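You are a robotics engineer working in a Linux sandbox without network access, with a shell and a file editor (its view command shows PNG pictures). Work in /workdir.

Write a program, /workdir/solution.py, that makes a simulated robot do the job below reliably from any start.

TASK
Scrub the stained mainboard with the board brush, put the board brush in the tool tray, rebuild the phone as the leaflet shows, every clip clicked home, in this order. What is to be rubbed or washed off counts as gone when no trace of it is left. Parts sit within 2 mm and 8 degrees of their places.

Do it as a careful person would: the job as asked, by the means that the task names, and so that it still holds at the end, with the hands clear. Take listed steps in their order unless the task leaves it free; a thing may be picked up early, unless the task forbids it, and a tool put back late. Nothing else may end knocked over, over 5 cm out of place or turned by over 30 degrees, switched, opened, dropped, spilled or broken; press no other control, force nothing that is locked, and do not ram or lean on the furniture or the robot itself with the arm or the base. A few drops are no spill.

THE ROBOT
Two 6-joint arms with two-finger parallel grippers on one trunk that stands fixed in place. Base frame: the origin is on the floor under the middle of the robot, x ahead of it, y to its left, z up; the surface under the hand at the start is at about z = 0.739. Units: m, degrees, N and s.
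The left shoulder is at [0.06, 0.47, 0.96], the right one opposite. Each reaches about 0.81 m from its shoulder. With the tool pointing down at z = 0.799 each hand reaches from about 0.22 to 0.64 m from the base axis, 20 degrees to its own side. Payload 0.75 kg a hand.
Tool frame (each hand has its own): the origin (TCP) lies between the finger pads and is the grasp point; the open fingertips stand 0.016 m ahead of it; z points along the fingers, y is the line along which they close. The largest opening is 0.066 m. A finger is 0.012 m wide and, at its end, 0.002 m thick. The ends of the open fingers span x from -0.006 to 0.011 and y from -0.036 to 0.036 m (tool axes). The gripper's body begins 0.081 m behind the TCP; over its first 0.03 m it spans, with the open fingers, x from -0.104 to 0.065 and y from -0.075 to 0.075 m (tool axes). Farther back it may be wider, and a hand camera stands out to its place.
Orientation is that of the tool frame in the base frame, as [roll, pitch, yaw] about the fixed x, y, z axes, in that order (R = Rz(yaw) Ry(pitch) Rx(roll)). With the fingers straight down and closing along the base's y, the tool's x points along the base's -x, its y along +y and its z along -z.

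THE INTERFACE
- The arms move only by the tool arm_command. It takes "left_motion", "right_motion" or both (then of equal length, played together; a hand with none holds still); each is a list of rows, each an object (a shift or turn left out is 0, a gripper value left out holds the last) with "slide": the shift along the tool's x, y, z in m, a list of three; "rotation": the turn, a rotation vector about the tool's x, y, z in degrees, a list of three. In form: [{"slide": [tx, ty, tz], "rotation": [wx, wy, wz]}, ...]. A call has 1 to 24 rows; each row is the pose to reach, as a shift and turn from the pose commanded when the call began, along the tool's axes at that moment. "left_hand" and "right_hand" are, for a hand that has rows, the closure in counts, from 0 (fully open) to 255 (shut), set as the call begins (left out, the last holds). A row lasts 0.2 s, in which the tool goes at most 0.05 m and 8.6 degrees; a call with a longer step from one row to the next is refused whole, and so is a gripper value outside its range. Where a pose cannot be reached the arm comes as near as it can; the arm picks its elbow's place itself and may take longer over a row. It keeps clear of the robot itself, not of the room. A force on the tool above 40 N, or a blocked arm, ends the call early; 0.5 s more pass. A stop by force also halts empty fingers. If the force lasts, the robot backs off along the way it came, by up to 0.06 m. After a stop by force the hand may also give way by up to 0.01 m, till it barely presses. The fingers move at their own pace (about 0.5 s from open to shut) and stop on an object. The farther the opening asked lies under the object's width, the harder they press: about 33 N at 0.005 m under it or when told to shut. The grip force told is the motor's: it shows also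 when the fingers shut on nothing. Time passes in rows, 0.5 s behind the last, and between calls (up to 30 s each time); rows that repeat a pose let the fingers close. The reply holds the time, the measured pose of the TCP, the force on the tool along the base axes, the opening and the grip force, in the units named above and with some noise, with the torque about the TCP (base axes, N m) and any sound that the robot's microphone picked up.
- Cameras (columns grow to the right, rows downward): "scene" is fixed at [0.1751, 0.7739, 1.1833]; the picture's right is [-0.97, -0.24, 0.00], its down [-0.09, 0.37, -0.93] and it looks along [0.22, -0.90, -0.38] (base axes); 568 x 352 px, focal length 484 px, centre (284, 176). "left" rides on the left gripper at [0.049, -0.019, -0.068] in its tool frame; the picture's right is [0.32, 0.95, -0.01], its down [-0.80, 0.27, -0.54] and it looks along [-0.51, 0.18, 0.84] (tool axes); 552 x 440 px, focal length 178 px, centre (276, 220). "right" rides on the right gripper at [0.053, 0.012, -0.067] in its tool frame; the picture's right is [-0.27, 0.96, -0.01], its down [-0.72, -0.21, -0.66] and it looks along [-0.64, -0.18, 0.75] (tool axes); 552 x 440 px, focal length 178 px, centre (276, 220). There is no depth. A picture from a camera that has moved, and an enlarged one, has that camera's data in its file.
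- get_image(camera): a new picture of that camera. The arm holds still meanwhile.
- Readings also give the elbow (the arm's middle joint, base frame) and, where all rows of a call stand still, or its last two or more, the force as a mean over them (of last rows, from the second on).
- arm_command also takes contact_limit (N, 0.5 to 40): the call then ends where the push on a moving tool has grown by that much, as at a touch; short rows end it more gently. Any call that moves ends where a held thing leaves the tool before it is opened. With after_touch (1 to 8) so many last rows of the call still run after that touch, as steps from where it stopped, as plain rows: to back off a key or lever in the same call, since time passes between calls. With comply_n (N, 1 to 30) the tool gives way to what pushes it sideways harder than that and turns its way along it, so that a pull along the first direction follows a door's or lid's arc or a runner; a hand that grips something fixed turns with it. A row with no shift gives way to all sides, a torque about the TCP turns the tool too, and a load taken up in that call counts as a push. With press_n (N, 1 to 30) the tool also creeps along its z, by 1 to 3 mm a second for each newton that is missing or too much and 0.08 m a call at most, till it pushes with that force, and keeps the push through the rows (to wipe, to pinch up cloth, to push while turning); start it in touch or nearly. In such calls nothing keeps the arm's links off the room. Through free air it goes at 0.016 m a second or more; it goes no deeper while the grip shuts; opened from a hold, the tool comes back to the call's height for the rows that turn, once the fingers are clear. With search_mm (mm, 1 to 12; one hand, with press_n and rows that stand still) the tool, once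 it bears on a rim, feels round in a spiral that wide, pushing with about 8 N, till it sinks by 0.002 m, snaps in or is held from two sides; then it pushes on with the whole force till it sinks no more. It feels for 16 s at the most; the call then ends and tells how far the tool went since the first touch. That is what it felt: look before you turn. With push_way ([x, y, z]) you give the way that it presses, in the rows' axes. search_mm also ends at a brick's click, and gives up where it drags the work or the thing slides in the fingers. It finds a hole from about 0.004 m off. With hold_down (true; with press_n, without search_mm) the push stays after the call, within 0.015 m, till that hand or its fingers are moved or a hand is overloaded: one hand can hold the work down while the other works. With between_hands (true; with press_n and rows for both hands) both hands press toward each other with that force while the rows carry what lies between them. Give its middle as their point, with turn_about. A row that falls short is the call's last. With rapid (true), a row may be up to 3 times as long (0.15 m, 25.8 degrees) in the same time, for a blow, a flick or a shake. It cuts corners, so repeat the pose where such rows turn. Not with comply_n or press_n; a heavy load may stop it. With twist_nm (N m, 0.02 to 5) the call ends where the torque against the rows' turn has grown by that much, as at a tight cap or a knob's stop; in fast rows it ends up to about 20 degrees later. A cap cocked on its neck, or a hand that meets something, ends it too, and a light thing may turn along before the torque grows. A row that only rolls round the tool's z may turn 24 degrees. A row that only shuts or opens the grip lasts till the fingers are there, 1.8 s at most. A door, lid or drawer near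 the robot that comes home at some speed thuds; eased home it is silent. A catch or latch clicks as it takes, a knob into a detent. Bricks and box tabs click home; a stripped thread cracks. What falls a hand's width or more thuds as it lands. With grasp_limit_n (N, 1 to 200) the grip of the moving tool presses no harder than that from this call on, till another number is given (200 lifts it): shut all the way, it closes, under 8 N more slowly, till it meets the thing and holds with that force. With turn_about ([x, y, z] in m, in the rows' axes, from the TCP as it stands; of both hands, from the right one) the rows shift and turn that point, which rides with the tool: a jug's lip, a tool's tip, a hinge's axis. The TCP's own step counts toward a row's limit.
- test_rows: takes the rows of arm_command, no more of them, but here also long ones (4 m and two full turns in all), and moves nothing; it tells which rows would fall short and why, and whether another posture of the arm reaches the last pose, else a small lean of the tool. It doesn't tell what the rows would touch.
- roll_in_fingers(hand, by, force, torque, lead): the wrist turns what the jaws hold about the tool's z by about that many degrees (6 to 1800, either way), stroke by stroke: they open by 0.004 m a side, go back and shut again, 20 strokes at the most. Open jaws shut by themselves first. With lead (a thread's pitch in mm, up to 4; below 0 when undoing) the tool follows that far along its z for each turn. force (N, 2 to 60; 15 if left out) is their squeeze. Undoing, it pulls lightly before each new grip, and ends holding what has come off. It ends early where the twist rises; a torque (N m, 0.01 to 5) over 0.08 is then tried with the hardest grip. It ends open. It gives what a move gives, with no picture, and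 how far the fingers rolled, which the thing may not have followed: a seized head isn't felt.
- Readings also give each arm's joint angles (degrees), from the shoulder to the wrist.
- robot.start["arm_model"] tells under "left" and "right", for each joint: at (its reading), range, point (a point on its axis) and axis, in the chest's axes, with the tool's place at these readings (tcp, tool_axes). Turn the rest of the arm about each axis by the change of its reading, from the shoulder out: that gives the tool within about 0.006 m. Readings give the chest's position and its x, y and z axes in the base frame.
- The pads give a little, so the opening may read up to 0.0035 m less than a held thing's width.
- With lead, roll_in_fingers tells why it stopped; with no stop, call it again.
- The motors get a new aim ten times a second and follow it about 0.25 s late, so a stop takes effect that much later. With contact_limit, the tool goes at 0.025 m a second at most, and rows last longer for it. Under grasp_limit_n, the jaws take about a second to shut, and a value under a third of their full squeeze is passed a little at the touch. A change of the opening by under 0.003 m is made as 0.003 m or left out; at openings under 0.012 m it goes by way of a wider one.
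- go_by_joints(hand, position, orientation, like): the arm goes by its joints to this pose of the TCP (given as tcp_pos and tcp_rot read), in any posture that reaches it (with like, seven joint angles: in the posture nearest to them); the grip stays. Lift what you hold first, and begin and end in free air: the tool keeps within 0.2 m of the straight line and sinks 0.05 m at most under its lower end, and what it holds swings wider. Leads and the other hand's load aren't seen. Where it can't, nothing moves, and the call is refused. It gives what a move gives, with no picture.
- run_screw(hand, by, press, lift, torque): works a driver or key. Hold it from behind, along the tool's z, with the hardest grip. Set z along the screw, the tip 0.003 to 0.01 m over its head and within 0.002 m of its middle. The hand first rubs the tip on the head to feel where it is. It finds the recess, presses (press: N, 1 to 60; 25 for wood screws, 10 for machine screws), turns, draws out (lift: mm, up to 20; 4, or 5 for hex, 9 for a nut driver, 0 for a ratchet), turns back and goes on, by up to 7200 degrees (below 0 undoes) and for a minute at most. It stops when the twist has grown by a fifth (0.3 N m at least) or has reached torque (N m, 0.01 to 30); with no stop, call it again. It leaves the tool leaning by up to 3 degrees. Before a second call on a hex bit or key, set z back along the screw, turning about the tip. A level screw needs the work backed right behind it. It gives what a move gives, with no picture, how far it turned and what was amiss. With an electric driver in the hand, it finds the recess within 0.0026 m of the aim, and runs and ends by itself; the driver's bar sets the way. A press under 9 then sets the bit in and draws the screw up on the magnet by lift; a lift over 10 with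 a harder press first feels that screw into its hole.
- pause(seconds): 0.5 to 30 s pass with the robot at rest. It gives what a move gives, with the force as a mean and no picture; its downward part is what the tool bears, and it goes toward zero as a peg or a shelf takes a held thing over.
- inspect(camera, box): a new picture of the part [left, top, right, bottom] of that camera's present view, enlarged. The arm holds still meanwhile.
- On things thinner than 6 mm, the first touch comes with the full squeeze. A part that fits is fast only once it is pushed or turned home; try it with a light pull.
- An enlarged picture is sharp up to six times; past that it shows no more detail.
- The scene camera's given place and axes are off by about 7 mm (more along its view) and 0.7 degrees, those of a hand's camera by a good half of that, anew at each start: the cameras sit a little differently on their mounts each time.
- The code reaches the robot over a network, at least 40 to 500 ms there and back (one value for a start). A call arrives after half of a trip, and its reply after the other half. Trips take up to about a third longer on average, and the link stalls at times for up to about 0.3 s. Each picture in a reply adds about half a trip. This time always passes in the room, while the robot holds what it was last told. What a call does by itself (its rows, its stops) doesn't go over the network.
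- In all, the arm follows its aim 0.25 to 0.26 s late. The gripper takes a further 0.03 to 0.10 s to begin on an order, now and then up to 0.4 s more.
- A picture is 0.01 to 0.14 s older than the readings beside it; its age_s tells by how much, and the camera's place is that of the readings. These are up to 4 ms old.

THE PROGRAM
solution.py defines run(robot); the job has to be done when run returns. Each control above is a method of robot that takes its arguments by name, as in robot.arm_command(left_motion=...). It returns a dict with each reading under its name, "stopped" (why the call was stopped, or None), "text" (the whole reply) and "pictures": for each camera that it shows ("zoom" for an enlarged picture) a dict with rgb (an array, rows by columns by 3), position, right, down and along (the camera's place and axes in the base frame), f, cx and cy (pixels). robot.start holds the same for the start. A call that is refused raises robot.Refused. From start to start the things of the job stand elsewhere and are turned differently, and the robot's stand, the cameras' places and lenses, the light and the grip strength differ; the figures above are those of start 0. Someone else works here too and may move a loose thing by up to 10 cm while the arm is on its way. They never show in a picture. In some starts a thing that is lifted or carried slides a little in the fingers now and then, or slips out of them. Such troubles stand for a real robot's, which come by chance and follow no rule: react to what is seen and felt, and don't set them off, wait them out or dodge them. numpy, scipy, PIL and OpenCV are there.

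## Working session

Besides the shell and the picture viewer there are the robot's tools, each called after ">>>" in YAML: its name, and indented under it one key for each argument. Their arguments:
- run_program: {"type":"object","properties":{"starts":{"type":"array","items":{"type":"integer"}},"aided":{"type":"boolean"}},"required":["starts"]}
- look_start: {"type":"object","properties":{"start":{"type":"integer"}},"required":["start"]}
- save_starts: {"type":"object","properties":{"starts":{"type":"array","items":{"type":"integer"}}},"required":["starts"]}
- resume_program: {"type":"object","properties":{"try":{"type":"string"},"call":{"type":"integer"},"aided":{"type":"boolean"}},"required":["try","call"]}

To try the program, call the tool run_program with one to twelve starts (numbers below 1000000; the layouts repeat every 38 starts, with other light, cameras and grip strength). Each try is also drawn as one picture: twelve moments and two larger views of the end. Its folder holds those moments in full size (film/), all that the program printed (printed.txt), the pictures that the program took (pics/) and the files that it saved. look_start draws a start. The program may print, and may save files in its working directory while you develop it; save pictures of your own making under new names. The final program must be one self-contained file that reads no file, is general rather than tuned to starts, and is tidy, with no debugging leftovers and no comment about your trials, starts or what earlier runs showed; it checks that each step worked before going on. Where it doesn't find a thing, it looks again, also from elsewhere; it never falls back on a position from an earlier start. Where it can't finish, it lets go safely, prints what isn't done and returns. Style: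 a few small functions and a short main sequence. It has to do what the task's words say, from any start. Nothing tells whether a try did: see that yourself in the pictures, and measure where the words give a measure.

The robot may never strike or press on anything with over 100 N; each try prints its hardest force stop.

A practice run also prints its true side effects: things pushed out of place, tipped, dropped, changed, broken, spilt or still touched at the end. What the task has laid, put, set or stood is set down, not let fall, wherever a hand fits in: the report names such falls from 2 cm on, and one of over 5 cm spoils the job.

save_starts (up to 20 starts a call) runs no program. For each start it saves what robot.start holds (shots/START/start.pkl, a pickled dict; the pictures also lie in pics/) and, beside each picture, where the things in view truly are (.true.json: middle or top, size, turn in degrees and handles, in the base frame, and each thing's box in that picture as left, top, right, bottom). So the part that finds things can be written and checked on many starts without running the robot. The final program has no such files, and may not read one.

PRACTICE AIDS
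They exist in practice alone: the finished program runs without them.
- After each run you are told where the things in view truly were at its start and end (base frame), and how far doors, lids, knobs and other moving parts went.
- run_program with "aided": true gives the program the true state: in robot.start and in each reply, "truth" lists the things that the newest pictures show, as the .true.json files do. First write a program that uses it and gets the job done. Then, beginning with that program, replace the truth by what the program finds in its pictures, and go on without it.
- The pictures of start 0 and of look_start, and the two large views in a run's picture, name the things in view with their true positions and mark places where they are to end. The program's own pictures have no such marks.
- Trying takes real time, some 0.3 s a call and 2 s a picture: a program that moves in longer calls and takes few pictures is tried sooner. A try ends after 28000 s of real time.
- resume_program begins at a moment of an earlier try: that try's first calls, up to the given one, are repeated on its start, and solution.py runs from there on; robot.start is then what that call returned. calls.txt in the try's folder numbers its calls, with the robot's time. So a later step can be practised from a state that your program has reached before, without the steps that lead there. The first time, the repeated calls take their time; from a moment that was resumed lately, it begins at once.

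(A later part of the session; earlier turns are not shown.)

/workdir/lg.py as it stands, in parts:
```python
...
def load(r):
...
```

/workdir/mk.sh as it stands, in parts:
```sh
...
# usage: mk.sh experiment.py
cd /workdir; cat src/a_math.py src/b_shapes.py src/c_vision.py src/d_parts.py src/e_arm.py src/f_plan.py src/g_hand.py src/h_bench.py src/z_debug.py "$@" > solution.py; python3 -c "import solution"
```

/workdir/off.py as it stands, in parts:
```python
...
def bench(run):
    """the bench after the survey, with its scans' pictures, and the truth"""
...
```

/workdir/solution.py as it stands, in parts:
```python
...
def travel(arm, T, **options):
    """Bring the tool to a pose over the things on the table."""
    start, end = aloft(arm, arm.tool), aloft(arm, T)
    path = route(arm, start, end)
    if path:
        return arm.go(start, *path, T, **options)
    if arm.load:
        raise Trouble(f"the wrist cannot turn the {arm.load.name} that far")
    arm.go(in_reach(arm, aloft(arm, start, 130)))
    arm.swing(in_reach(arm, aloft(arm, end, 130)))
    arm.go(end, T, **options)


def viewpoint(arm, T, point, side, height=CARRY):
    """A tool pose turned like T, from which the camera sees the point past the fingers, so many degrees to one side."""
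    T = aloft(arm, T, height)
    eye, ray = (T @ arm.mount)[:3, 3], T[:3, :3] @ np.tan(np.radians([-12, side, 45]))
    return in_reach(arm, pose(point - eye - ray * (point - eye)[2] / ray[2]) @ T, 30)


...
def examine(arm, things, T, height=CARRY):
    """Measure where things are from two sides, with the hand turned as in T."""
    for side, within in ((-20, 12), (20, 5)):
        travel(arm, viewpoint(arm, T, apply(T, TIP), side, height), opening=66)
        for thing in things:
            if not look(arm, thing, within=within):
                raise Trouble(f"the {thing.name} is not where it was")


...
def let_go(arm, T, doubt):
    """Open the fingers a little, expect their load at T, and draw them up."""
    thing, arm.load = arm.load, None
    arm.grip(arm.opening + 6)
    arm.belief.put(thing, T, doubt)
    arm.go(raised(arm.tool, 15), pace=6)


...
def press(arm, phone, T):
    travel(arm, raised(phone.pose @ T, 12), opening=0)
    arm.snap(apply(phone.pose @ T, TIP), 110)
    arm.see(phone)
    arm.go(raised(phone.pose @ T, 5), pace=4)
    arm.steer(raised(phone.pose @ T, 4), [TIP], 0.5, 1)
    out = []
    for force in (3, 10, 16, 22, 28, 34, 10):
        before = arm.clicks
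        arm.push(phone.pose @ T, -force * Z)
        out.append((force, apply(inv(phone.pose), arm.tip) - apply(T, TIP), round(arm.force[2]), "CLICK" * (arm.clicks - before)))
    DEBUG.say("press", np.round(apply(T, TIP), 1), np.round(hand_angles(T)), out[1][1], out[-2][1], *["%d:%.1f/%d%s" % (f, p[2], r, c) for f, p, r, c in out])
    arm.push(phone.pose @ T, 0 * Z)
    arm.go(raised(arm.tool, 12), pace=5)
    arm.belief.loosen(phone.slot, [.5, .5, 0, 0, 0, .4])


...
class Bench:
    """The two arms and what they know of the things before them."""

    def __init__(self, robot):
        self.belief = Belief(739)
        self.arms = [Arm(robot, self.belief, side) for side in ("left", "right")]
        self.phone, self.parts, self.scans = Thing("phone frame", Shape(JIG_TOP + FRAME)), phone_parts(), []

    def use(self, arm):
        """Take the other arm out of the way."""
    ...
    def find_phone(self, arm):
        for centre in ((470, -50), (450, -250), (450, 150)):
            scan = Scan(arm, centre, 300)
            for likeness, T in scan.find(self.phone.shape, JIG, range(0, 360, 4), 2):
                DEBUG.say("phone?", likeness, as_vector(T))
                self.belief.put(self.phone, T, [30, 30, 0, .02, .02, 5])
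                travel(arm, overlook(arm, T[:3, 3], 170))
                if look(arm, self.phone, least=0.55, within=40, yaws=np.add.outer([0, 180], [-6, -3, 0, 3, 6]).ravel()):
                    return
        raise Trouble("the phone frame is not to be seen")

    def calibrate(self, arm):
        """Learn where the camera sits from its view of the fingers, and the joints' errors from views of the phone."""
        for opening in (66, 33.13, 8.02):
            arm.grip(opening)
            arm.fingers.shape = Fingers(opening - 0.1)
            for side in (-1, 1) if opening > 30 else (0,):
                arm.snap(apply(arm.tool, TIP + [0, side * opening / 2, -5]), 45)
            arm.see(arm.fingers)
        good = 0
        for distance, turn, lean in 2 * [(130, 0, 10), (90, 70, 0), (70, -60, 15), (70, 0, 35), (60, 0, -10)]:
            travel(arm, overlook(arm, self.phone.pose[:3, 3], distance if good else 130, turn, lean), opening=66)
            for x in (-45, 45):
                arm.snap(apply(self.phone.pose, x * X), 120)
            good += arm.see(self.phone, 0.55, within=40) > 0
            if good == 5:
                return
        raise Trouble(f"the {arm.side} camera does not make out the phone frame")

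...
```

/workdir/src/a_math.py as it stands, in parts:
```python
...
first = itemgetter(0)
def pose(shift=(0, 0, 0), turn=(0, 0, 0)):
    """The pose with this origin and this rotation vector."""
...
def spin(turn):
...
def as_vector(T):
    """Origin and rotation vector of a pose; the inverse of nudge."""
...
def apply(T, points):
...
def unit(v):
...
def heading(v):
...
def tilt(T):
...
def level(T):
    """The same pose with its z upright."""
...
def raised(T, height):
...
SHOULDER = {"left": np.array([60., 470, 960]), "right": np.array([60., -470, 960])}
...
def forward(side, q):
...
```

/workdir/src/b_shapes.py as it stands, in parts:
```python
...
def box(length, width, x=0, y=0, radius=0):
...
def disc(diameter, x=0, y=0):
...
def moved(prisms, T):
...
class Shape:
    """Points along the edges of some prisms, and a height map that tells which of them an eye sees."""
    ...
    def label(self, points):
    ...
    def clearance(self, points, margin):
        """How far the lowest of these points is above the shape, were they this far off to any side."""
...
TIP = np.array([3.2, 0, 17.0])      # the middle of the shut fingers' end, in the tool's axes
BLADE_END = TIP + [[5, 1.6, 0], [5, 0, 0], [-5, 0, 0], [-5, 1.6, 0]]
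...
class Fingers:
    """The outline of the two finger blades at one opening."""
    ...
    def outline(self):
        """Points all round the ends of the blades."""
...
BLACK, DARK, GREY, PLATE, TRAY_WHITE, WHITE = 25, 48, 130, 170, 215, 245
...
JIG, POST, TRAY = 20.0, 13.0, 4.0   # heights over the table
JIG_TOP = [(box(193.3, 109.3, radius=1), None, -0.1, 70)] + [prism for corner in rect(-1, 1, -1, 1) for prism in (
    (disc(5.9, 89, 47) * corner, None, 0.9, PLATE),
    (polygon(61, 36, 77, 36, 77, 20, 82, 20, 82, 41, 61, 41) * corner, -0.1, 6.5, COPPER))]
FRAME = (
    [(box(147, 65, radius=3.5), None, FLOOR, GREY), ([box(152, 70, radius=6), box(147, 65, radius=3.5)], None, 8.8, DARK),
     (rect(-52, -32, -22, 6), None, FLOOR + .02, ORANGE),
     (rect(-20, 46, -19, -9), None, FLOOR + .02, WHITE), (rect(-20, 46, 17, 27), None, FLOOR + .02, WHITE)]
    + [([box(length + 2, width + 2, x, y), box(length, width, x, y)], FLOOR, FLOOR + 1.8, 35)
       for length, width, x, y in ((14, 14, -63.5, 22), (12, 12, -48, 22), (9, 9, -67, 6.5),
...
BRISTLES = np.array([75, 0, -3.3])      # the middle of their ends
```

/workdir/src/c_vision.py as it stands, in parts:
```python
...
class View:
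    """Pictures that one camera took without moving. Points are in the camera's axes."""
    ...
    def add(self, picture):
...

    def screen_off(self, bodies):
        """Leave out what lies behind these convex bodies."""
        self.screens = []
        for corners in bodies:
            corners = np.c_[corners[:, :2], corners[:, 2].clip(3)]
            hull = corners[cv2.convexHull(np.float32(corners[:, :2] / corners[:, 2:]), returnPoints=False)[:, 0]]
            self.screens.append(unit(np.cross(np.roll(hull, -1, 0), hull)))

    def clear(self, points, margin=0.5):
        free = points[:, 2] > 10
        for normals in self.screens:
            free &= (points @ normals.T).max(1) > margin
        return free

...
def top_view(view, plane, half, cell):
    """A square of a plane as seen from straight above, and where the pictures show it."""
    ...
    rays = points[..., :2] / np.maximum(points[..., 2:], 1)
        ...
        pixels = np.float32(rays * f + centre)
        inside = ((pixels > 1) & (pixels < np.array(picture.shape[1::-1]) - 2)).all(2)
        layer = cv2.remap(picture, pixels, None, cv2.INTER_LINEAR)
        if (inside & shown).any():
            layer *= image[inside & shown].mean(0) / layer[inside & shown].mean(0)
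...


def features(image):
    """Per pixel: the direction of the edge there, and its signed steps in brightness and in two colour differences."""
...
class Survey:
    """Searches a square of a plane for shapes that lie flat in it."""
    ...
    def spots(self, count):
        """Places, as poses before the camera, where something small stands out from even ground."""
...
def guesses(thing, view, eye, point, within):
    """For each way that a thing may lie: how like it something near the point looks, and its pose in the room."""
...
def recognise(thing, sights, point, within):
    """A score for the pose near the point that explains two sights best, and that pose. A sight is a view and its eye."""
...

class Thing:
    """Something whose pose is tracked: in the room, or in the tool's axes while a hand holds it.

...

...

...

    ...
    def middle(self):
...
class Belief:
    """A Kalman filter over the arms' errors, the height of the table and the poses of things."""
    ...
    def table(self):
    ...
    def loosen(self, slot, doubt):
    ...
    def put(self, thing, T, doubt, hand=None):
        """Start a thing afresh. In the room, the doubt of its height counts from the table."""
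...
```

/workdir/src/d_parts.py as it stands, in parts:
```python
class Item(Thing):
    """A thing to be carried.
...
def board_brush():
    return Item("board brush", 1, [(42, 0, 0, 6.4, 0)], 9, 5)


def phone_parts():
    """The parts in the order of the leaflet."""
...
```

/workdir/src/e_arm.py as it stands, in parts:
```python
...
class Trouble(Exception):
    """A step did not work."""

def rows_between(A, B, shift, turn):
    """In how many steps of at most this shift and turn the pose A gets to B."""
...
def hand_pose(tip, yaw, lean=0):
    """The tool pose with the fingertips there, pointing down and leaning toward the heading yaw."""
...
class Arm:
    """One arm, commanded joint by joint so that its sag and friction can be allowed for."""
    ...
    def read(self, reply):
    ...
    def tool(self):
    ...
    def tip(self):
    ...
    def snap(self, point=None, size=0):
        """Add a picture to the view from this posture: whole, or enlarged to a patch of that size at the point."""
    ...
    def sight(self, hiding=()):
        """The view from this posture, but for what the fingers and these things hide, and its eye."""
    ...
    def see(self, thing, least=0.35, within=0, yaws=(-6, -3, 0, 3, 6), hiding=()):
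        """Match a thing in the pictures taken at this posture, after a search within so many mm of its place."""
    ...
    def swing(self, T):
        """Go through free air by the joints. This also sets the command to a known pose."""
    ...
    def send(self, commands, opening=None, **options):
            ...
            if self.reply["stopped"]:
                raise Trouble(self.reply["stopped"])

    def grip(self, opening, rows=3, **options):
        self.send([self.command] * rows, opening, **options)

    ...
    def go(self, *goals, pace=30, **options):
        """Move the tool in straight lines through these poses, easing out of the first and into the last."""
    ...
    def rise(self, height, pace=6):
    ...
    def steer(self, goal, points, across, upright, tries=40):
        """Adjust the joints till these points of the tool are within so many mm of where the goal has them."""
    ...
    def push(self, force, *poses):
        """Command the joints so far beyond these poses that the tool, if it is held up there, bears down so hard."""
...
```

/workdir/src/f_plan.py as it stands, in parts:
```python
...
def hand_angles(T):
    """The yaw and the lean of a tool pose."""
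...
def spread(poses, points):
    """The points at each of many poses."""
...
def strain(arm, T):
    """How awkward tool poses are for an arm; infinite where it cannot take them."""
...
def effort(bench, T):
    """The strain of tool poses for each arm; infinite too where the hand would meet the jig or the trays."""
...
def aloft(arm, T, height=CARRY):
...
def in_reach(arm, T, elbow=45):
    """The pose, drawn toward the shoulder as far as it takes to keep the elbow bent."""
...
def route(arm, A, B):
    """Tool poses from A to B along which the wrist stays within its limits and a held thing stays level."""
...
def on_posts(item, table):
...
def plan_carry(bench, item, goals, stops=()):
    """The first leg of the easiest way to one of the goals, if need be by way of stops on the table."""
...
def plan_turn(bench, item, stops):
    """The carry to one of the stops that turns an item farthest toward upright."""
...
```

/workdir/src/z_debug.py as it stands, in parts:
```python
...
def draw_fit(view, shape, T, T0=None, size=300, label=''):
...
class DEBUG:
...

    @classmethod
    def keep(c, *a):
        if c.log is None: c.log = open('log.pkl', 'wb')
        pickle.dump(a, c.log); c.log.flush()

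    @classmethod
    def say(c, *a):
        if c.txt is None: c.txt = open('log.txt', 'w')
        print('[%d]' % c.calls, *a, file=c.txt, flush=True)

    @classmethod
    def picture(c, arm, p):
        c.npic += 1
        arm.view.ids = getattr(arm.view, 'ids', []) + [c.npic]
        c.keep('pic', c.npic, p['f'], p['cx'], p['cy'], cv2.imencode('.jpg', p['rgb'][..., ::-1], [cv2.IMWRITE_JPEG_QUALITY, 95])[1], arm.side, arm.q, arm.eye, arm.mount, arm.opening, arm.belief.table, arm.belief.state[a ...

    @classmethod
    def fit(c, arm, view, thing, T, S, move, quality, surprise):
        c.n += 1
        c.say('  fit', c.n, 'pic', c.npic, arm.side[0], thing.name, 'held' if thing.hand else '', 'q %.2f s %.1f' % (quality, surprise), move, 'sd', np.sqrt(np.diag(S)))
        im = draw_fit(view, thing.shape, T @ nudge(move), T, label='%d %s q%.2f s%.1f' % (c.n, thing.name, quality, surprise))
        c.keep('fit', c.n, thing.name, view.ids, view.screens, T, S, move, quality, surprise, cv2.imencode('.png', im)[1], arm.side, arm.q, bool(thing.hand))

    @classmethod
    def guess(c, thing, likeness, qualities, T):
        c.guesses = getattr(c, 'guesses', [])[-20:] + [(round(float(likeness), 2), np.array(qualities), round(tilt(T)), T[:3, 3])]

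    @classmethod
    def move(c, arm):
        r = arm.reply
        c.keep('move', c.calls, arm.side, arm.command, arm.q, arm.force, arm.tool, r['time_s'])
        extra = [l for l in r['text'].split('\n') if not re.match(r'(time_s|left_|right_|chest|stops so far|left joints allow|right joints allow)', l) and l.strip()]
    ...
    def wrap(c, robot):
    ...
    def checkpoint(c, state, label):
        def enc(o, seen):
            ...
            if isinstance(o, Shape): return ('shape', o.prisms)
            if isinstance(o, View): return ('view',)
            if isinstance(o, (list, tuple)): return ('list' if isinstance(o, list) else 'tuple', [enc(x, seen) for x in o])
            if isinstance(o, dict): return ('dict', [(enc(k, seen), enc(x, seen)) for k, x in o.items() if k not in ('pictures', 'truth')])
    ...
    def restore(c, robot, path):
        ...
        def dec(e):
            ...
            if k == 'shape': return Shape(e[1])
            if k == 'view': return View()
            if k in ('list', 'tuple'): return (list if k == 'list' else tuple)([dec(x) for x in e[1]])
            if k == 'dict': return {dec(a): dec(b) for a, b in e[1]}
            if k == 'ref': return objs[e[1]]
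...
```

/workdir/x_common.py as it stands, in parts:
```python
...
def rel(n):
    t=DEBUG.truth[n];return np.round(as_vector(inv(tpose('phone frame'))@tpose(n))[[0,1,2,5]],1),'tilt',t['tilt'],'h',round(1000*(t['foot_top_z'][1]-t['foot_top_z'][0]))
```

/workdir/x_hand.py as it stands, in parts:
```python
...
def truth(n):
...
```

```bash
cd /workdir && python3 - <<'E'
s=open('src/e_arm.py').read()
s=s.replace('''                raise Trouble(self.reply["stopped"])
''','''                raise Trouble(self.reply["stopped"])
            if "out of reach" in self.reply["text"]:
                self.swing(pose([2, 0, 2]) @ self.tool)
''')
open('src/e_arm.py','w').write(s)
s=open('src/c_vision.py').read()
s=s.replace('''class Thing:''','''class Clutter:
    """Where two sights show edges around a thing, which the fingers had better keep away from."""
    CELL = 0.8

    def __init__(self, thing, sights):
        plane, maps = pose([*thing.middle[:2], thing.foot + 6]), []
        for view, eye in sights:
            view.screen_off([apply(inv(eye) @ thing.pose, thing.shape.hull)], keep=True)
            image, shown = top_view(view, inv(eye) @ plane, thing.shape.radius + 28, self.CELL)
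            maps.append((features(image)[..., 2:] ** 2).sum(2) ** 2 * shown)
        self.frame, self.map = inv(plane) @ thing.pose, cv2.GaussianBlur(np.mean(maps, 0), (0, 0), 2)

    def __call__(self, points):
        cells = (apply(self.frame, points) / self.CELL + len(self.map) / 2).astype(int).clip(0, len(self.map) - 1)
        return self.map[cells[:, 1], cells[:, 0]].mean()


class Thing:''').replace('''    def screen_off(self, bodies):
        """Leave out what lies behind these convex bodies."""
        self.screens = []
''','''    def screen_off(self, bodies, keep=False):
        """Leave out what lies behind these convex bodies."""
        self.screens = self.screens if keep else []
''')
s=s.replace('''    def clear(self''','''    def flattened(self, plane, half, cell):
        """A view with just a square of a plane in it, as an eye far over it would see that; and this eye's pose."""
        image, shown = top_view(self, plane, half, cell)
        view, far = View(), 1e4
        view.pictures = [(far / cell, np.full(2, (len(image) - 1) / 2), np.where(shown[..., None], image, np.nan)[::-1].copy())]
        return view, plane @ pose(far * Z, 180 * X)

    def clear(self''')
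s=s.replace('''        inside = ((pixels > 1) & (pixels < np.array(picture.shape[1::-1]) - 2)).all(2)
        layer = cv2.remap(picture, pixels, None, cv2.INTER_LINEAR)
''','''        layer = cv2.remap(picture, pixels, None, cv2.INTER_LINEAR, borderValue=np.nan)
        inside = np.isfinite(layer[..., 0])
''')
open('src/c_vision.py','w').write(s)
s=open('src/d_parts.py').read()
s=s.replace('''    return Item("board brush", 1, [(42, 0, 0, 6.4, 0)], 9, 5)
''','''    brush = Item("board brush", 1, [(42, 0, 0, 6.4, 0)], 9, 5)
    brush.shape.hull = np.r_[brush.shape.points[::3] - 4.5 * Z, [BRISTLES]]
    return brush
''')
open('src/d_parts.py','w').write(s)
E
cat > src/g_hand.py <<'E'


# ---------------------------------------------------------------- handling

def travel(arm, T, **options):
    """Bring the tool to a pose over the things on the table."""
    start, end = aloft(arm, arm.tool), aloft(arm, T)
    path = route(arm, start, end)
    if path:
        return arm.go(start, *path, T, **options)
    if arm.load:
        raise Trouble(f"the wrist cannot turn the {arm.load.name} that far")
    arm.go(in_reach(arm, aloft(arm, start, 130)))
    arm.swing(in_reach(arm, aloft(arm, end, 130)))
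    arm.go(end, T, **options)


def overlook(arm, point, distance, turn=0, least_lean=0):
    """A tool pose that points at the point from this high over it, leaning as little as the arm's reach allows."""
    yaw = heading(point - SHOULDER[arm.side])
    options = np.array([hand_pose(point, yaw, lean) @ spin(turn * Z) @ pose([-8, 0, -distance / np.cos(np.radians(lean))])
                        for lean in range(least_lean, 55, 5)])
    return in_reach(arm, options[np.argmin(strain(arm, options) + np.arange(len(options)) / 4)], 30)


def viewpoint(arm, T, point, side):
    """A tool pose turned like T, from which the camera sees the point past the fingers, so many degrees to one side."""
    T = aloft(arm, T)
    eye, ray = (T @ arm.mount)[:3, 3], T[:3, :3] @ np.tan(np.radians([-12, side, 45]))
    return in_reach(arm, pose(point - eye - ray * (point - eye)[2] / ray[2]) @ T, 30)


def look(arm, thing, **options):
    arm.snap(thing.middle, 2 * thing.shape.radius + 16 + 2 * options.get("within", 0))
    return arm.see(thing, **options)


def examine(arm, thing, T):
    """Measure where a thing is from two sides, with the hand turned as in T."""
    for side, within in ((-20, 12), (20, 5)):
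        travel(arm, viewpoint(arm, T, apply(T, TIP), side), opening=None if arm.load else 66)
        if thing.shape.radius > 60:
            arm.snap(apply(T, TIP), 100)
        if not look(arm, thing, within=within, hiding=[arm.load] if arm.load else []):
            raise Trouble(f"the {thing.name} is not where it was")


def pick(item, carry):
    """Pinch an item as planned, and lift it."""
    arm, width, G = carry.arm, carry.width, inv(item.pose) @ carry.start
    pads, flush = TIP + np.c_[box(10, width), np.zeros(4)], item.thin and not on_posts(item, arm.belief.table)
    examine(arm, item, carry.start)
    item.misses.append(G)
    above = 3 + apply(item.pose, item.shape.points)[:, 2].max() - apply(item.pose @ G, BLADE_END)[:, 2].min()
    arm.go(aloft(arm, item.pose @ G), raised(item.pose @ G, above + 2), opening=width + 8)
    look(arm, item)
    arm.steer(raised(item.pose @ G, above), pads, 0.9, 2, 15)
    arm.rise(apply(item.pose @ G, TIP)[2] - arm.tip[2] + (-1 if flush else 0.5), pace=4)
    if flush:
        arm.push(8, arm.tool)
        arm.push(1, arm.tool)
    else:
        arm.steer(item.pose @ G, pads, 1.3, 0.5, 10)
    look(arm, item)
    held = inv(arm.tool) @ item.pose
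    DEBUG.say("before", as_vector(G @ held), arm.force)
    arm.grip(0, 6, grasp_limit_n=15)
    DEBUG.say("opening", arm.opening, width)
    if arm.opening < 0.5 * min(width, 12):
        raise Trouble(f"the fingers missed the {item.name}")
    arm.belief.put(item, held, [1, 1, .3, 1, 1, 2], arm)
    look(arm, item)
    arm.load = item
    arm.rise(20)
    item.misses.clear()
    return abs(arm.opening + 0.7 - width) < 1.5


def check_load(arm):
    """Measure how the load sits in the fingers, where it may have slid."""
    for doubt in (0.3, 3):
        arm.belief.loosen(arm.load.slot, doubt * np.array([1, 1, 1, 4, 4, 1]))
        if look(arm, arm.load, least=0.45, within=3 * int(doubt)):
            return
    raise Trouble(f"the {arm.load.name} is not to be seen in the fingers")


def let_go(arm, T, doubt):
    """Open the fingers a little, expect their load at T, and draw them up."""
    item, arm.load = arm.load, None
    arm.belief.put(item, T, doubt)
    arm.grip(arm.opening + 6)
    arm.rise(15)


def set_down(arm, T, floor):
    """Bring the load to the tool pose T, or as near as keeps it and the fingers just off the floor, and let it go."""
    item = arm.load
    lowest = apply(T, np.r_[apply(item.pose, item.shape.hull), BLADE_END])[:, 2].min()
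    T = raised(T, max(0, floor + 1.2 - lowest))
    travel(arm, raised(T, 8))
    arm.steer(raised(T, 6), [TIP], 3, 2, 5)
    arm.rise(apply(T, TIP)[2] - arm.tip[2], pace=3)
    arm.steer(T, [TIP], 4, 0.8, 5)
    let_go(arm, raised(item.place, floor - item.foot), [2, 2, 1, 3, 3, 3])


def lay_in(arm, phone, seat):
    """Hold the load just over its seat in the phone and let it go."""
    part = arm.load

    def over(gap):
        T = seat @ inv(part.pose)
        points = np.vstack([apply(T, Fingers(arm.opening + wider).outline()) for wider in (0, 3, 6)]
                           + [apply(seat, part.shape.hull)])
        return phone.pose @ raised(T, gap + max(1, -phone.shape.clearance(points, 1.5)))

    def check():
        arm.snap(apply(phone.pose @ seat, [0, 0, 0]), 120)
        check_load(arm)
        arm.see(phone, hiding=[part])

    examine(arm, phone, over(20))
    arm.go(over(15), over(6))
    check()
    for _ in range(4):
        corners = apply(part.pose, part.shape.corners())
        arm.steer(over(1.3), corners, 0.2, 0.7)
        check()
        miss = apply(part.place, part.shape.corners()) - apply(phone.pose @ seat, part.shape.corners())
        DEBUG.say("hover", as_vector(inv(phone.pose @ seat) @ part.place), arm.force)
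        if abs(miss[:, :2]).max() < 0.35:
            break
    let_go(arm, phone.pose @ raised(seat, 1), [.7, .7, 1.5, 3, 3, 2])


def press_pose(bench, point):
    """The arm and the tool pose that best bring a corner of the shut fingers to a point of the phone."""
    options = np.array([hand_pose(point, yaw, lean) @ pose([-5.8 * np.sign(lean), 0, 0.2])
                        for yaw in range(0, 360, 15) for lean in (-20, -12, 12, 16, 20, 25, 30, 35, 40, 45, 50)])
    cost = effort(bench, options)
    for row, arm in zip(cost, bench.arms):
        row += strain(arm, raised(options, -30)) + 0.5 * (arm is not bench.arm)
    for a, k in zip(*np.unravel_index(np.argsort(cost, None), cost.shape)):
        fingers = apply(inv(bench.phone.pose) @ options[k], Fingers(0.5).outline())
        if np.isfinite(cost[a, k]) and bench.phone.shape.clearance(fingers, 1.5) > 0.3:
            return bench.arms[a], options[k]
    raise Trouble("no fingertip gets to the clip")


def press(arm, T):
    """Set the fingertip down at the pose T and bear down till something clicks or the push is as hard as clips need."""
    travel(arm, raised(T, 8), opening=0)
    for _ in range(5):
        arm.steer(raised(T, 3), [TIP], 0.6, 1, 15)
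        arm.rise(-5, pace=3)
        if norm((arm.tip - apply(T, TIP))[:2]) < 1.3:
            break
        arm.rise(4)
    touch, clicks, out = arm.tool, arm.clicks, []
    for force in range(2, 50, 5):
        before = arm.clicks
        arm.push(force, touch)
        out.append("%d:%.1f/%d%s" % (force, (arm.tip - apply(T, TIP))[2], arm.force[2], "CLICK" * (arm.clicks - before)))
        if norm(arm.force) > 29 or arm.clicks > clicks:
            break
    DEBUG.say("press", np.round(hand_angles(T)), apply(touch, TIP) - apply(T, TIP), arm.tip - apply(T, TIP), *out)
    arm.push(0, touch)
    arm.rise(12, pace=5)
    return arm.clicks > clicks
E
cat > src/h_bench.py <<'E'


# --------------------------------------------------------------- the bench

class Scan:
    """A sharp picture of a square of the table from high above, kept to be searched."""

    def __init__(self, arm, aim, height=290, turn=0):
        aim, self.half = np.r_[aim[:2], arm.belief.table + POST], 0.43 * (height + 85)
        travel(arm, overlook(arm, aim, height, turn), opening=66)
        self.plane = pose(aim - self.half / 5 * unit(arm.tool[:3, 0] * [1, 1, 0]))
        arm.snap()
        for corner in box(self.half, self.half):
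            arm.snap(apply(self.plane, [*corner, 0]), 1.3 * self.half)
        self.view, eye = arm.sight()[0].flattened(inv(arm.eye) @ self.plane, self.half + 35, 0.7)
        self.eye = arm.eye @ eye
        self.spots = self.survey(1.6).spots(8)
        DEBUG.scan(self, arm)

    def survey(self, cell, spot=None):
        plane, half = (inv(self.eye) @ self.plane, self.half + 30 * cell) if spot is None else (spot, 16)
        return Survey(self.view, plane, half, cell, TRAY_WHITE)

    def find(self, thing):
        """Where a thing may lie, as (likeness, pose)."""
        shape, lies = thing.shape, thing.lies(1.6)
        if shape.radius < 12:
            found = [max((self.survey(0.7, spot).find(shape, yaws, 1, attitude)[0] for attitude, yaws in lies[:2]), key=first)
                     for spot in self.spots]
        else:
            found = self.survey(np.clip(shape.radius / 30, 1.2, 2)).find(shape, lies[0][1], 2)
        return [(likeness, self.eye @ T) for likeness, T in found]


def candidates(scans, thing, passed):
    """Points where the scans suggest a thing, the likeliest first, but none near the points passed."""
    points = []
    for likeness, T in sorted((found for scan in scans for found in scan.find(thing)), key=first, reverse=True):
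        if all(norm((T[:3, 3] - point)[:2]) > 12 for point in points + passed):
            points.append(apply(T, thing.shape.face * Z))
    return points


class Bench:
    """The two arms and what they know of the things before them."""

    def __init__(self, robot):
        self.belief = Belief(739)
        self.arms, self.arm = [Arm(robot, self.belief, side) for side in ("left", "right")], None
        self.phone, self.parts, self.brush = Thing("phone frame", Shape(JIG_TOP + FRAME)), phone_parts(), board_brush()
        self.scans, self.emptied, self.room = [], [], None

    def use(self, arm):
        """Make this the working arm, and take the other one out of its way."""
        if arm is not self.arm:
            if self.arm:
                self.arm.go(aloft(self.arm, self.arm.tool), in_reach(self.arm, aloft(self.arm, self.arm.tool, 130), 60))
            self.arm = None
            for each in sorted(self.arms, key=lambda a: a is arm):
                each.swing(hand_pose([330, (0.6 if each is arm else 0.85) * SHOULDER[each.side][1], 930], 0))
            self.arm = arm
        return arm

    def arm_for(self, point):
        spans = [norm((point - SHOULDER[arm.side])[:2]) for arm in self.arms]
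        return self.use(self.arm if self.arm and spans[self.arms.index(self.arm)] < 640 else self.arms[np.argmin(spans)])

    def find_phone(self, arm):
        for aim in ((440, -50), (420, -250), (420, 150)):
            for likeness, T in Scan(arm, aim).find(self.phone):
                DEBUG.say("phone?", likeness, as_vector(T))
                self.belief.put(self.phone, raised(T, self.belief.table + JIG - T[2, 3]), [30, 30, 0, .02, .02, 5])
                travel(arm, overlook(arm, T[:3, 3], 160))
                if look(arm, self.phone, least=0.55, within=40, yaws=np.add.outer([0, 180], [-6, -3, 0, 3, 6]).ravel()):
                    return
        raise Trouble("the phone frame is not to be seen")

    def calibrate(self, arm):
        """Learn where the camera sits from its view of the fingers, and the joints' errors from views of the phone."""
        travel(arm, overlook(arm, np.r_[330, 0.32 * SHOULDER[arm.side][1], self.belief.table], 90))
        for opening in (66, 33.13, 8.02):
            arm.grip(opening)
            arm.fingers.shape = Fingers(opening - 0.1)
            for side in (-1, 1) if opening > 30 else (0,):
                arm.snap(apply(arm.tool, TIP + [0, side * opening / 2, -5]), 45)
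            arm.see(arm.fingers)
        good = 0
        for distance, turn, lean in 2 * [(120, 0, 10), (85, 70, 0), (65, -60, 15), (55, 0, 35), (60, 0, -10)]:
            travel(arm, overlook(arm, self.phone.pose[:3, 3], distance if good else 120, turn, lean), opening=66)
            for x in (-45, 45):
                arm.snap(apply(self.phone.pose, x * X), 120)
            good += arm.see(self.phone, 0.55, within=40) > 0
            if good == 5:
                return
        raise Trouble(f"the {arm.side} camera does not make out the phone frame")

    def survey(self, turn=0):
        """Scan the whole bench."""
        self.scans, self.emptied = [], []
        for arm in sorted(self.arms, key=lambda a: a is not self.arm):
            for x, y in ((290, 140), (460, 140), (630, 140), (610, 420), (440, 420), (270, 420)):
                self.scans.append(Scan(self.use(arm), (x, np.copysign(y, SHOULDER[arm.side][1]) - 30), turn=turn))

    def get_bearings(self):
        self.find_phone(self.use(self.arms[1]))
        for arm in self.arms[::-1]:
            self.calibrate(self.use(arm))
            DEBUG.say("cal", self.belief.state[arm.slot], self.belief.table, as_vector(self.phone.pose))
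        self.phone.shape = Shape(FRAME)
        self.survey()

    # finding things

    def leads(self, item):
        """Points at which to look for an item, and whether they have to be checked from high up first."""
        if item.pose is None:
            yield from ((point, True) for point in candidates(self.scans, item, self.emptied)[:5])
        else:
            last = item.middle
            yield last, False
            for turn in (0, 70):
                scan = Scan(self.arm_for(last), last, 240, turn)
                yield from ((point, True) for point in candidates([scan], item, [])[:3])
        for turn in (50, -50):
            self.survey(turn)
            yield from ((point, True) for point in candidates(self.scans, item, [])[:7])

    def inspect(self, item, point, height):
        """Look at a point from two sides. Gives the score and the pose of the item there, and the sights."""
        arm, sights = self.arm_for(point), []
        for side in (-17, 17):
            travel(arm, viewpoint(arm, overlook(arm, point, height), point, side), opening=66)
            arm.snap(point, 2 * item.shape.radius + 65)
            sights.append(arm.sight())
        score, T = recognise(item, sights, point, 20)
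        DEBUG.inspected(self, item, point, height, score, T, sights)
        rivals = [part for part in self.parts if part.small and item.small and part is not item and 0.8 < score < 1.2]
        if not -8 < T[2, 3] - self.belief.table < 40 or any(recognise(rival, sights, T[:3, 3], 3)[0] > score for rival in rivals):
            score = 0
        return score, T, sights

    def locate(self, item):
        """Find an item and measure how it lies."""
        for point, doubtful in self.leads(item):
            for height in [280] * doubtful + [45 + item.shape.radius]:
                score, T, sights = self.inspect(item, point, height)
                point = apply(T, item.shape.face * Z)
                if score < 0.85:
                    break
            else:
                flat = tilt(T) < 45 / item.shape.radius + 0.7
                self.belief.put(item, level(T) if flat else T, [1.5, 1.5, 1.5, *[0.2 if flat else 3] * 2, 2])
                item.clutter = Clutter(item, sights)
                self.emptied.append(point)
                return
        raise Lost(f"the {item.name} is nowhere to be seen")

    def stops(self, item):
        """Level poses of an item on bare table, which is told by the colour around the jig."""
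        if not self.arm.load:
            scan = Scan(self.arm, self.phone.pose[:2, 3] * [0.8, 0.4], 330)
            survey = scan.survey(3)
            hue = np.diff(np.log(cv2.GaussianBlur(survey.image, (0, 0), 0.7)), axis=2)
            self.grid = np.diag([1 / 3, 1 / 3, 1, 1]) @ pose(np.full(3, 1.5 * len(hue))) @ inv(scan.plane)
            rim = self.cells(apply(self.phone.pose, np.c_[disc(2) * [135, 95], np.zeros(32)]), hue)
            bare = norm(hue - np.median(hue[rim][survey.shown[rim]], 0), axis=2) < 0.13
            bare &= survey.shown & ((features(survey.image)[..., 2:] ** 2).sum(2) < 0.3)
            self.room = 3 * cv2.distanceTransform(np.uint8(bare), cv2.DIST_L2, 3)
            DEBUG.room(survey.image, self.room)
        yaws = range(0, 360 // item.fold, 15)
        places = np.array([pose([x, y, self.belief.table], yaw * Z) for x in range(260, 600, 20) for y in range(-260, 261, 20)
                           if self.room[self.cells(np.array([x, y, 0]), self.room)] > 25 for yaw in yaws]).reshape(-1, 4, 4)
        places = places[self.room[self.cells(spread(places, item.shape.hull[::4]), self.room)].min(1) > 12]
        return np.random.default_rng(len(self.emptied)).permutation(places)[:240]

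    def cells(self, points, image):
        cells = apply(self.grid, points).astype(int).clip(0, len(image) - 1)
        return cells[..., 1], cells[..., 0]
E
cat > src/i_job.py <<'E'


# ----------------------------------------------------------------- the job

def take(bench, item, goals):
    """Get an item into a hand that can bring it to one of the goals. Gives that carry."""
    for _ in range(10):
        bench.locate(item)
        if tilt(item.pose) > 12:
            carry, direct = plan_turn(bench, item, bench.stops(item)), False
        else:
            carry = plan_carry(bench, item, goals)
            if carry.cost > 3:
                carry = plan_carry(bench, item, goals, bench.stops(item))
            direct = carry.goal < len(goals)
        if carry.arm is None:
            raise Trouble(f"no arm can carry the {item.name} to its place")
        DEBUG.say("plan", item.name, carry.arm.side, "direct" if direct else "STOP", np.round(hand_angles(carry.start)),
                  np.round(hand_angles(carry.end)), carry.width, "cost %.1f" % carry.cost)
        bench.use(carry.arm)
        if pick(item, carry) and direct:
            check_load(carry.arm)
            return carry
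        if direct:
            raise Trouble(f"the {item.name} sits askew in the fingers")
        set_down(carry.arm, carry.end, bench.belief.table)
    raise Trouble(f"the {item.name} does not come to lie the right way")


def recover(bench):
    """After a step that failed: get the working hand empty and into free air."""
    arm = bench.arm
    if arm is None:
        return
    item = arm.load
    if item and arm.opening > 2 and "left the tool" not in str(arm.reply["stopped"]):
        arm.rise(8)
        arm.swing(in_reach(arm, aloft(arm, arm.tool), 30))
        ends = bench.stops(item) @ inv(level(item.place)) @ arm.tool
        cost = effort(bench, ends)[bench.arms.index(arm)]
        for k in np.argsort(cost)[:np.isfinite(cost).sum()]:
            if route(arm, arm.tool, aloft(arm, ends[k])):
                return set_down(arm, ends[k], bench.belief.table)
    if item:
        arm.load = None
        bench.belief.put(item, raised(item.place, bench.belief.table + TRAY - item.foot), np.full(6, 10))
    arm.grip(min(66, arm.opening + 6))
    arm.rise(max(10, bench.belief.table + 60 - arm.tip[2]), pace=8)
    arm.swing(in_reach(arm, raised(arm.tool, 10), 30))


def persist(bench, step, *arguments):
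    """Try a step till it works."""
    for attempt in range(8, -1, -1):
        try:
            if attempt < 8:
                recover(bench)
            return step(bench, *arguments)
        except Trouble as trouble:
            DEBUG.say("TROUBLE", trouble)
            if attempt == 0:
                raise


def misfit(bench, part, seat):
    """Look at a part in the phone. Gives how far it is from its seat: across, in height, and in degrees."""
    arm, phone, T = bench.arm, bench.phone, bench.arm.tool
    bench.belief.put(part, phone.pose @ raised(seat, 0.5), [1, 1, 1.5, 3, 3, 2])
    found = 0
    for side in (-20, 20):
        travel(arm, viewpoint(arm, aloft(arm, T, 55 + part.shape.radius / 2), part.middle, side), opening=66)
        look(arm, phone, within=4, hiding=[part])
        found += look(arm, part, within=4) > 0
    error = as_vector(inv(phone.pose @ seat) @ part.pose)
    DEBUG.say("misfit", part.name, found, error, *DEBUG.rel(part.name))
    return error if found == 2 else np.full(6, np.inf)


def install(bench, part):
    phone = bench.phone
    carry = take(bench, part, [phone.pose @ seat for seat in part.seats])
    seat = part.seats[carry.goal]
    lay_in(carry.arm, phone, seat)
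    error = misfit(bench, part, seat)
    if norm(error[:2]) > 2.5:
        raise Trouble(f"the {part.name} did not land in its seat")
    for button in part.buttons or [(0, -6) if "mainb" in part.name else (0, 0)]:
        point = apply(part.pose, [*button, part.shape.tops[part.shape.label(np.array(button, float))]])
        arm, T = press_pose(bench, point)
        G = inv(part.pose) @ T
        examine(bench.use(arm), part, T)
        press(arm, part.pose @ G)
        for thing in (phone, part):
            bench.belief.loosen(thing.slot, [.5, .5, 0, 0, 0, .4])
        misfit(bench, part, seat)
    phone.shape = Shape(phone.shape.prisms + moved(part.shape.prisms, level(inv(phone.pose) @ part.pose)))
E
python3 - <<'E'
s=open('/workdir/src/e_arm.py').read()
s=s.replace('''def rows_between''','''class Lost(Exception):
    """A thing is nowhere to be found."""


def rows_between''')
open('/workdir/src/e_arm.py','w').write(s)
s=open('/workdir/src/h_bench.py').read()
s=s.replace("        self.survey()\n\n    # finding","        self.survey()\n        self.stops(self.brush)\n\n    # finding")
open('/workdir/src/h_bench.py','w').write(s)
s=open('/workdir/src/z_debug.py').read()
s=s.replace('''    @classmethod
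    def move(c, arm):''','''    @classmethod
    def scan(c, scan, arm):
        c.keep('scan', c.calls, arm.view.ids, arm.view.screens, arm.eye, scan.plane, scan.half)

    @classmethod
    def room(c, image, room):
        im = np.uint8((image[..., ::-1] - 12).clip(0, 255)); im[room == 0, 1] //= 2; im[room > 25, 0] = 255
        cv2.imwrite('room%d.png' % c.calls, im.transpose(1, 0, 2)[::-1, ::-1])

    @classmethod
    def tpose(c, n):
        t = c.truth[n]; return pose(np.r_[t['centre'][:2], t['foot_top_z'][0]] * 1000, t['yaw'] * Z)

    @classmethod
    def rel(c, n):
        if n not in c.truth: return ()
        return np.round(as_vector(inv(c.tpose('phone frame')) @ c.tpose(n))[[0, 1, 2, 5]], 1), 'tilt', c.truth[n]['tilt']

    @classmethod
    def inspected(c, bench, item, point, height, score, T, sights):
        c.n += 1; t = c.truth.get(item.name)
        c.say('INSPECT', c.n, item.name, 'h%d' % height, 'score %.2f' % score, 'like', c.guesses[-1][0], np.round(T[:3, 3] - bench.belief.table * Z, 1), 'off %.0f' % norm((T[:3, 3] - point)[:2]), 'tilt %.0f yaw %.0f' % (tilt(T), heading(T[:, 0])),
              *(('true', np.round(np.array(t['centre'][:2]) * 1000), t['tilt'], t['yaw']) if t else ()))
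        im = np.hstack([draw_fit(v, item.shape, inv(e) @ T, None, 150, '%d %s %.2f' % (c.n, item.name[:12], score)) for v, e in sights])
        c.keep('fit', c.n, item.name, [v.ids for v, e in sights], [v.screens for v, e in sights], [e for v, e in sights], point, T, score, 0, cv2.imencode('.png', np.vstack([im, 0 * im]))[1], bench.arm.side, bench.arm.q, 'inspect')

    @classmethod
    def move(c, arm):''')
s=s.replace("arm.tool, r['time_s'])","arm.tool, r['time_s'], r[arm.side + '_moment'], arm.opening, arm.squeeze); c.time = r['time_s']")
s=s.replace("print('[%d]' % c.calls,","print('[%d %ds]' % (c.calls, getattr(c, 'time', 0)),")
s=s.replace("            if isinstance(o, View): return ('view',)\n","            if isinstance(o, View): return ('view', [(f, m, np.float16(i)) for f, m, i in o.pictures if f > 5000])\n")
s=s.replace("            if k == 'view': return View()\n","            if k == 'view':\n                v = View(); v.pictures = [(f, m, np.float32(i)) for f, m, i in (e[1] if len(e) > 1 else [])]; return v\n")
open('/workdir/src/z_debug.py','w').write(s)
E
sed -i 's#src/h_bench.py#src/h_bench.py src/i_job.py#' mk.sh
cat > x8.py <<'E'

def probe(robot,b):
    for A in b.arms[1:]:
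        for y in (100,0,-150,-300,-450):
            o=[]
            for z,turn in ((750,0),(750,90),(750,-90),(1030,0)):
                lo,hi=90,330
                for _ in range(4):
                    x=(lo+hi)/2;m=as_vector(inv(forward(A.side,A.command))@hand_pose([x,y,z],heading(np.array([x,y,0])-SHOULDER[A.side])+turn))
                    t=robot.test_rows(**{A.side+'_motion':[{'slide':list(m[:3]/1000),'rotation':list(m[3:])}]})['text']
                    if 'short' in t and 'by 0' in t: lo=x;last=t
                    else: hi=x
                o.append(hi)
            say('keepout',y,o)
    say(t[:300]);say(last[:300])
def run(robot):
    robot=DEBUG.wrap(robot);b=Bench(robot);b.get_bearings();say('cpu',time.process_time())
    b.use(b.arms[1])
    try: probe(robot,b)
    except Exception as e: say(repr(e))
    board=b.parts[5];b.locate(board);say('cpu',time.process_time())
    DEBUG.checkpoint(b,'board')
    goals=[board.pose@pose([-12,-8,2.1],yaw*Z)@pose(-BRISTLES*[1,1,0]) for yaw in range(0,360,15)]
    c=persist(b,take,b.brush,goals);say('cpu',time.process_time())
    DEBUG.checkpoint((b,c.end),'brush')
E
./mk.sh x_common.py x8.py
```

```text
(no output)
```

>>> run_program:
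  starts: [36,35]
  aided: true

```text
start 36: the program crashed; ended at 1926 s after 1710 calls; force stops 2, the hardest at 40 N; side effects: board brush was dropped, not set down; picture: runs/031_start36/film.png
truly, at the start (base frame, m): board brush middle [0.294, 0.141, 0.752], turned -71.0 degrees; stained mainboard middle [0.403, 0.383, 0.759], turned -81.0 degrees; tool tray top [0.35, -0.09, 0.748], turned -78.0 degrees; charging board middle [0.458, 0.316, 0.759], turned -66.0 degrees; flat battery middle [0.532, -0.136, 0.759], turned 81.0 degrees; wide camera middle [0.373, 0.448, 0.757], turned 52.0 degrees; loudspeaker middle [0.395, 0.308, 0.759], turned -56.0 degrees; link ribbon middle [0.453, -0.137, 0.758], turned 93.0 degrees; board shield middle [0.494, -0.242, 0.758], turned 88.0 degrees; fingerprint sensor middle [0.401, 0.251, 0.758], turned -81.0 degrees; back cover middle [0.614, -0.186, 0.761], turned 83.0 degrees; camera bezel middle [0.551, -0.243, 0.758], turned 85.0 degrees; tool tray middle [0.35, -0.09, 0.755], turned -78.0 degrees; phone frame middle [0.474, 0.069, 0.769], turned -105.0 degrees; phone jig middle [0.474, 0.069, 0.757], turned -105.0 degrees; small parts tray middle [0.456, 0.341, 0.752], turned -81.0 degrees
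truly, at the end (base frame, m): board brush middle [0.587, 0.078, 0.763], turned -45.0 degrees; stained mainboard middle [0.403, 0.383, 0.759], turned -81.0 degrees; tool tray top [0.35, -0.09, 0.748], turned -78.0 degrees; charging board middle [0.458, 0.316, 0.759], turned -66.0 degrees; flat battery middle [0.532, -0.136, 0.759], turned 81.0 degrees; wide camera middle [0.373, 0.448, 0.757], turned 52.0 degrees; loudspeaker middle [0.395, 0.308, 0.759], turned -56.0 degrees; link ribbon middle [0.453, -0.137, 0.758], turned 93.0 degrees; board shield middle [0.494, -0.242, 0.758], turned 88.0 degrees; back cover middle [0.614, -0.186, 0.761], turned 83.0 degrees; camera bezel middle [0.551, -0.243, 0.758], turned 85.0 degrees; small parts tray middle [0.456, 0.341, 0.752], turned -81.0 degrees; screen cloth middle [0.489, 0.589, 0.766], its own corners [[0.589, 0.616, 0.751], [0.547, 0.628, 0.746], [0.393, 0.641, 0.745], [0.522, 0.49, 0.751]], 24% lying open; black banana plug middle [0.617, -0.432, 0.749], turned 100.0 degrees; yellow banana plug middle [0.614, -0.413, 0.749], turned 100.0 degrees; blue banana plug middle [0.621, -0.452, 0.749], turned 100.0 degrees
Traceback (most recent call last):
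  File "solution.py", line 1811, in run
    c=persist(b,take,b.brush,goals);say('cpu',time.process_time())
  File "solution.py", line 1596, in persist
    return step(bench, *arguments)
  File "solution.py", line 1546, in take
    bench.locate(item)
    ~~~~~~~~~~~~^^^^^^
  File "solution.py", line 1506, in locate
    score, T, sights = self.inspect(item, point, height)
                       ~~~~~~~~~~~~^^^^^^^^^^^^^^^^^^^^^
  File "solution.py", line 1492, in inspect
    travel(arm, viewpoint(arm, overlook(arm, point, height), point, side), opening=66)
    ~~~~~~^^^^^^^^^^^^^^^^^^^^^^^^^^^^^^^^^^^^^^^^^^^^^^^^^^^^^^^^^^^^^^^^^^^^^^^^^^^^
  File "solution.py", line 1199, in travel
    return arm.go(start, *path, T, **options)
           ~~~~~~^^^^^^^^^^^^^^^^^^^^^^^^^^^^
  File "solution.py", line 1002, in go
    self.follow([self.joints_for(T) for T in poses[1:]], **options)
    ~~~~~~~~~~~^^^^^^^^^^^^^^^^^^^^^^^^^^^^^^^^^^^^^^^^^^^^^^^^^^^^
  File "solution.py", line 991, in follow
    self.send([self.lead(q, way) for q, way in zip(path, ways)], **options)
    ~~~~~~~~~^^^^^^^^^^^^^^^^^^^^^^^^^^^^^^^^^^^^^^^^^^^^^^^^^^^^^^^^^^^^^^
  File "solution.py", line 981, in send
    raise Trouble(self.reply["stopped"])
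<run_path>.Trouble: stopped in row 13 (right hand): the force on the tool passed its limit at 40 N (the readings are from after the stop); the commanded pose is now the measured one

start 35: the program crashed; ended at 773 s after 640 calls; force stops 0; side effects: board brush is still touched; picture: runs/031_start35/film.png
truly, at the start (base frame, m): board brush middle [0.285, -0.037, 0.74], turned -112.0 degrees; stained mainboard middle [0.471, 0.143, 0.746], turned -100.0 degrees; tool tray top [0.224, -0.307, 0.736], turned -99.0 degrees; earpiece middle [0.561, -0.005, 0.747], turned -100.0 degrees; charging board middle [0.497, 0.065, 0.747], turned 86.0 degrees; flat battery middle [0.386, -0.388, 0.747], turned -96.0 degrees; wide camera middle [0.465, 0.001, 0.739], turned 36.0 degrees; loudspeaker middle [0.434, 0.07, 0.747], turned -116.0 degrees; link ribbon middle [0.305, -0.376, 0.746], turned 84.0 degrees; board shield middle [0.321, -0.494, 0.746], turned 62.0 degrees; fingerprint sensor middle [0.429, 0.016, 0.746], turned 88.0 degrees; back cover middle [0.457, -0.449, 0.749], turned 76.0 degrees; camera bezel middle [0.387, -0.5, 0.746], turned 77.0 degrees; small parts tray middle [0.507, 0.086, 0.739], turned -100.0 degrees; phone frame middle [0.414, -0.167, 0.756], turned -88.0 degrees; phone jig middle [0.414, -0.167, 0.745], turned -88.0 degrees
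truly, at the end (base frame, m): board brush middle [0.267, 0.013, 0.765], turned -107.0 degrees; stained mainboard middle [0.471, 0.143, 0.746], turned -100.0 degrees; tool tray top [0.224, -0.307, 0.736], turned -99.0 degrees; charging board middle [0.497, 0.065, 0.747], turned 86.0 degrees; flat battery middle [0.386, -0.388, 0.747], turned -96.0 degrees; main camera middle [0.511, -0.146, 0.735], turned 139.0 degrees; wide camera middle [0.465, 0.001, 0.739], turned 36.0 degrees; loudspeaker middle [0.434, 0.07, 0.747], turned -116.0 degrees; link ribbon middle [0.305, -0.376, 0.746], turned 84.0 degrees; board shield middle [0.321, -0.494, 0.746], turned 62.0 degrees; fingerprint sensor middle [0.429, 0.016, 0.746], turned 88.0 degrees; back cover middle [0.457, -0.449, 0.749], turned 76.0 degrees; camera bezel middle [0.387, -0.5, 0.746], turned 77.0 degrees; phone frame middle [0.414, -0.167, 0.756], turned -88.0 degrees; phone jig middle [0.414, -0.167, 0.745], turned -88.0 degrees; large parts tray middle [0.385, -0.44, 0.74], turned -96.0 degrees
Traceback (most recent call last):
  File "solution.py", line 1811, in run
    c=persist(b,take,b.brush,goals);say('cpu',time.process_time())
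  File "solution.py", line 1596, in persist
    return step(bench, *arguments)
  File "solution.py", line 1563, in take
    raise Trouble(f"the {item.name} sits askew in the fingers")
<run_path>.Trouble: the board brush sits askew in the fingers
```

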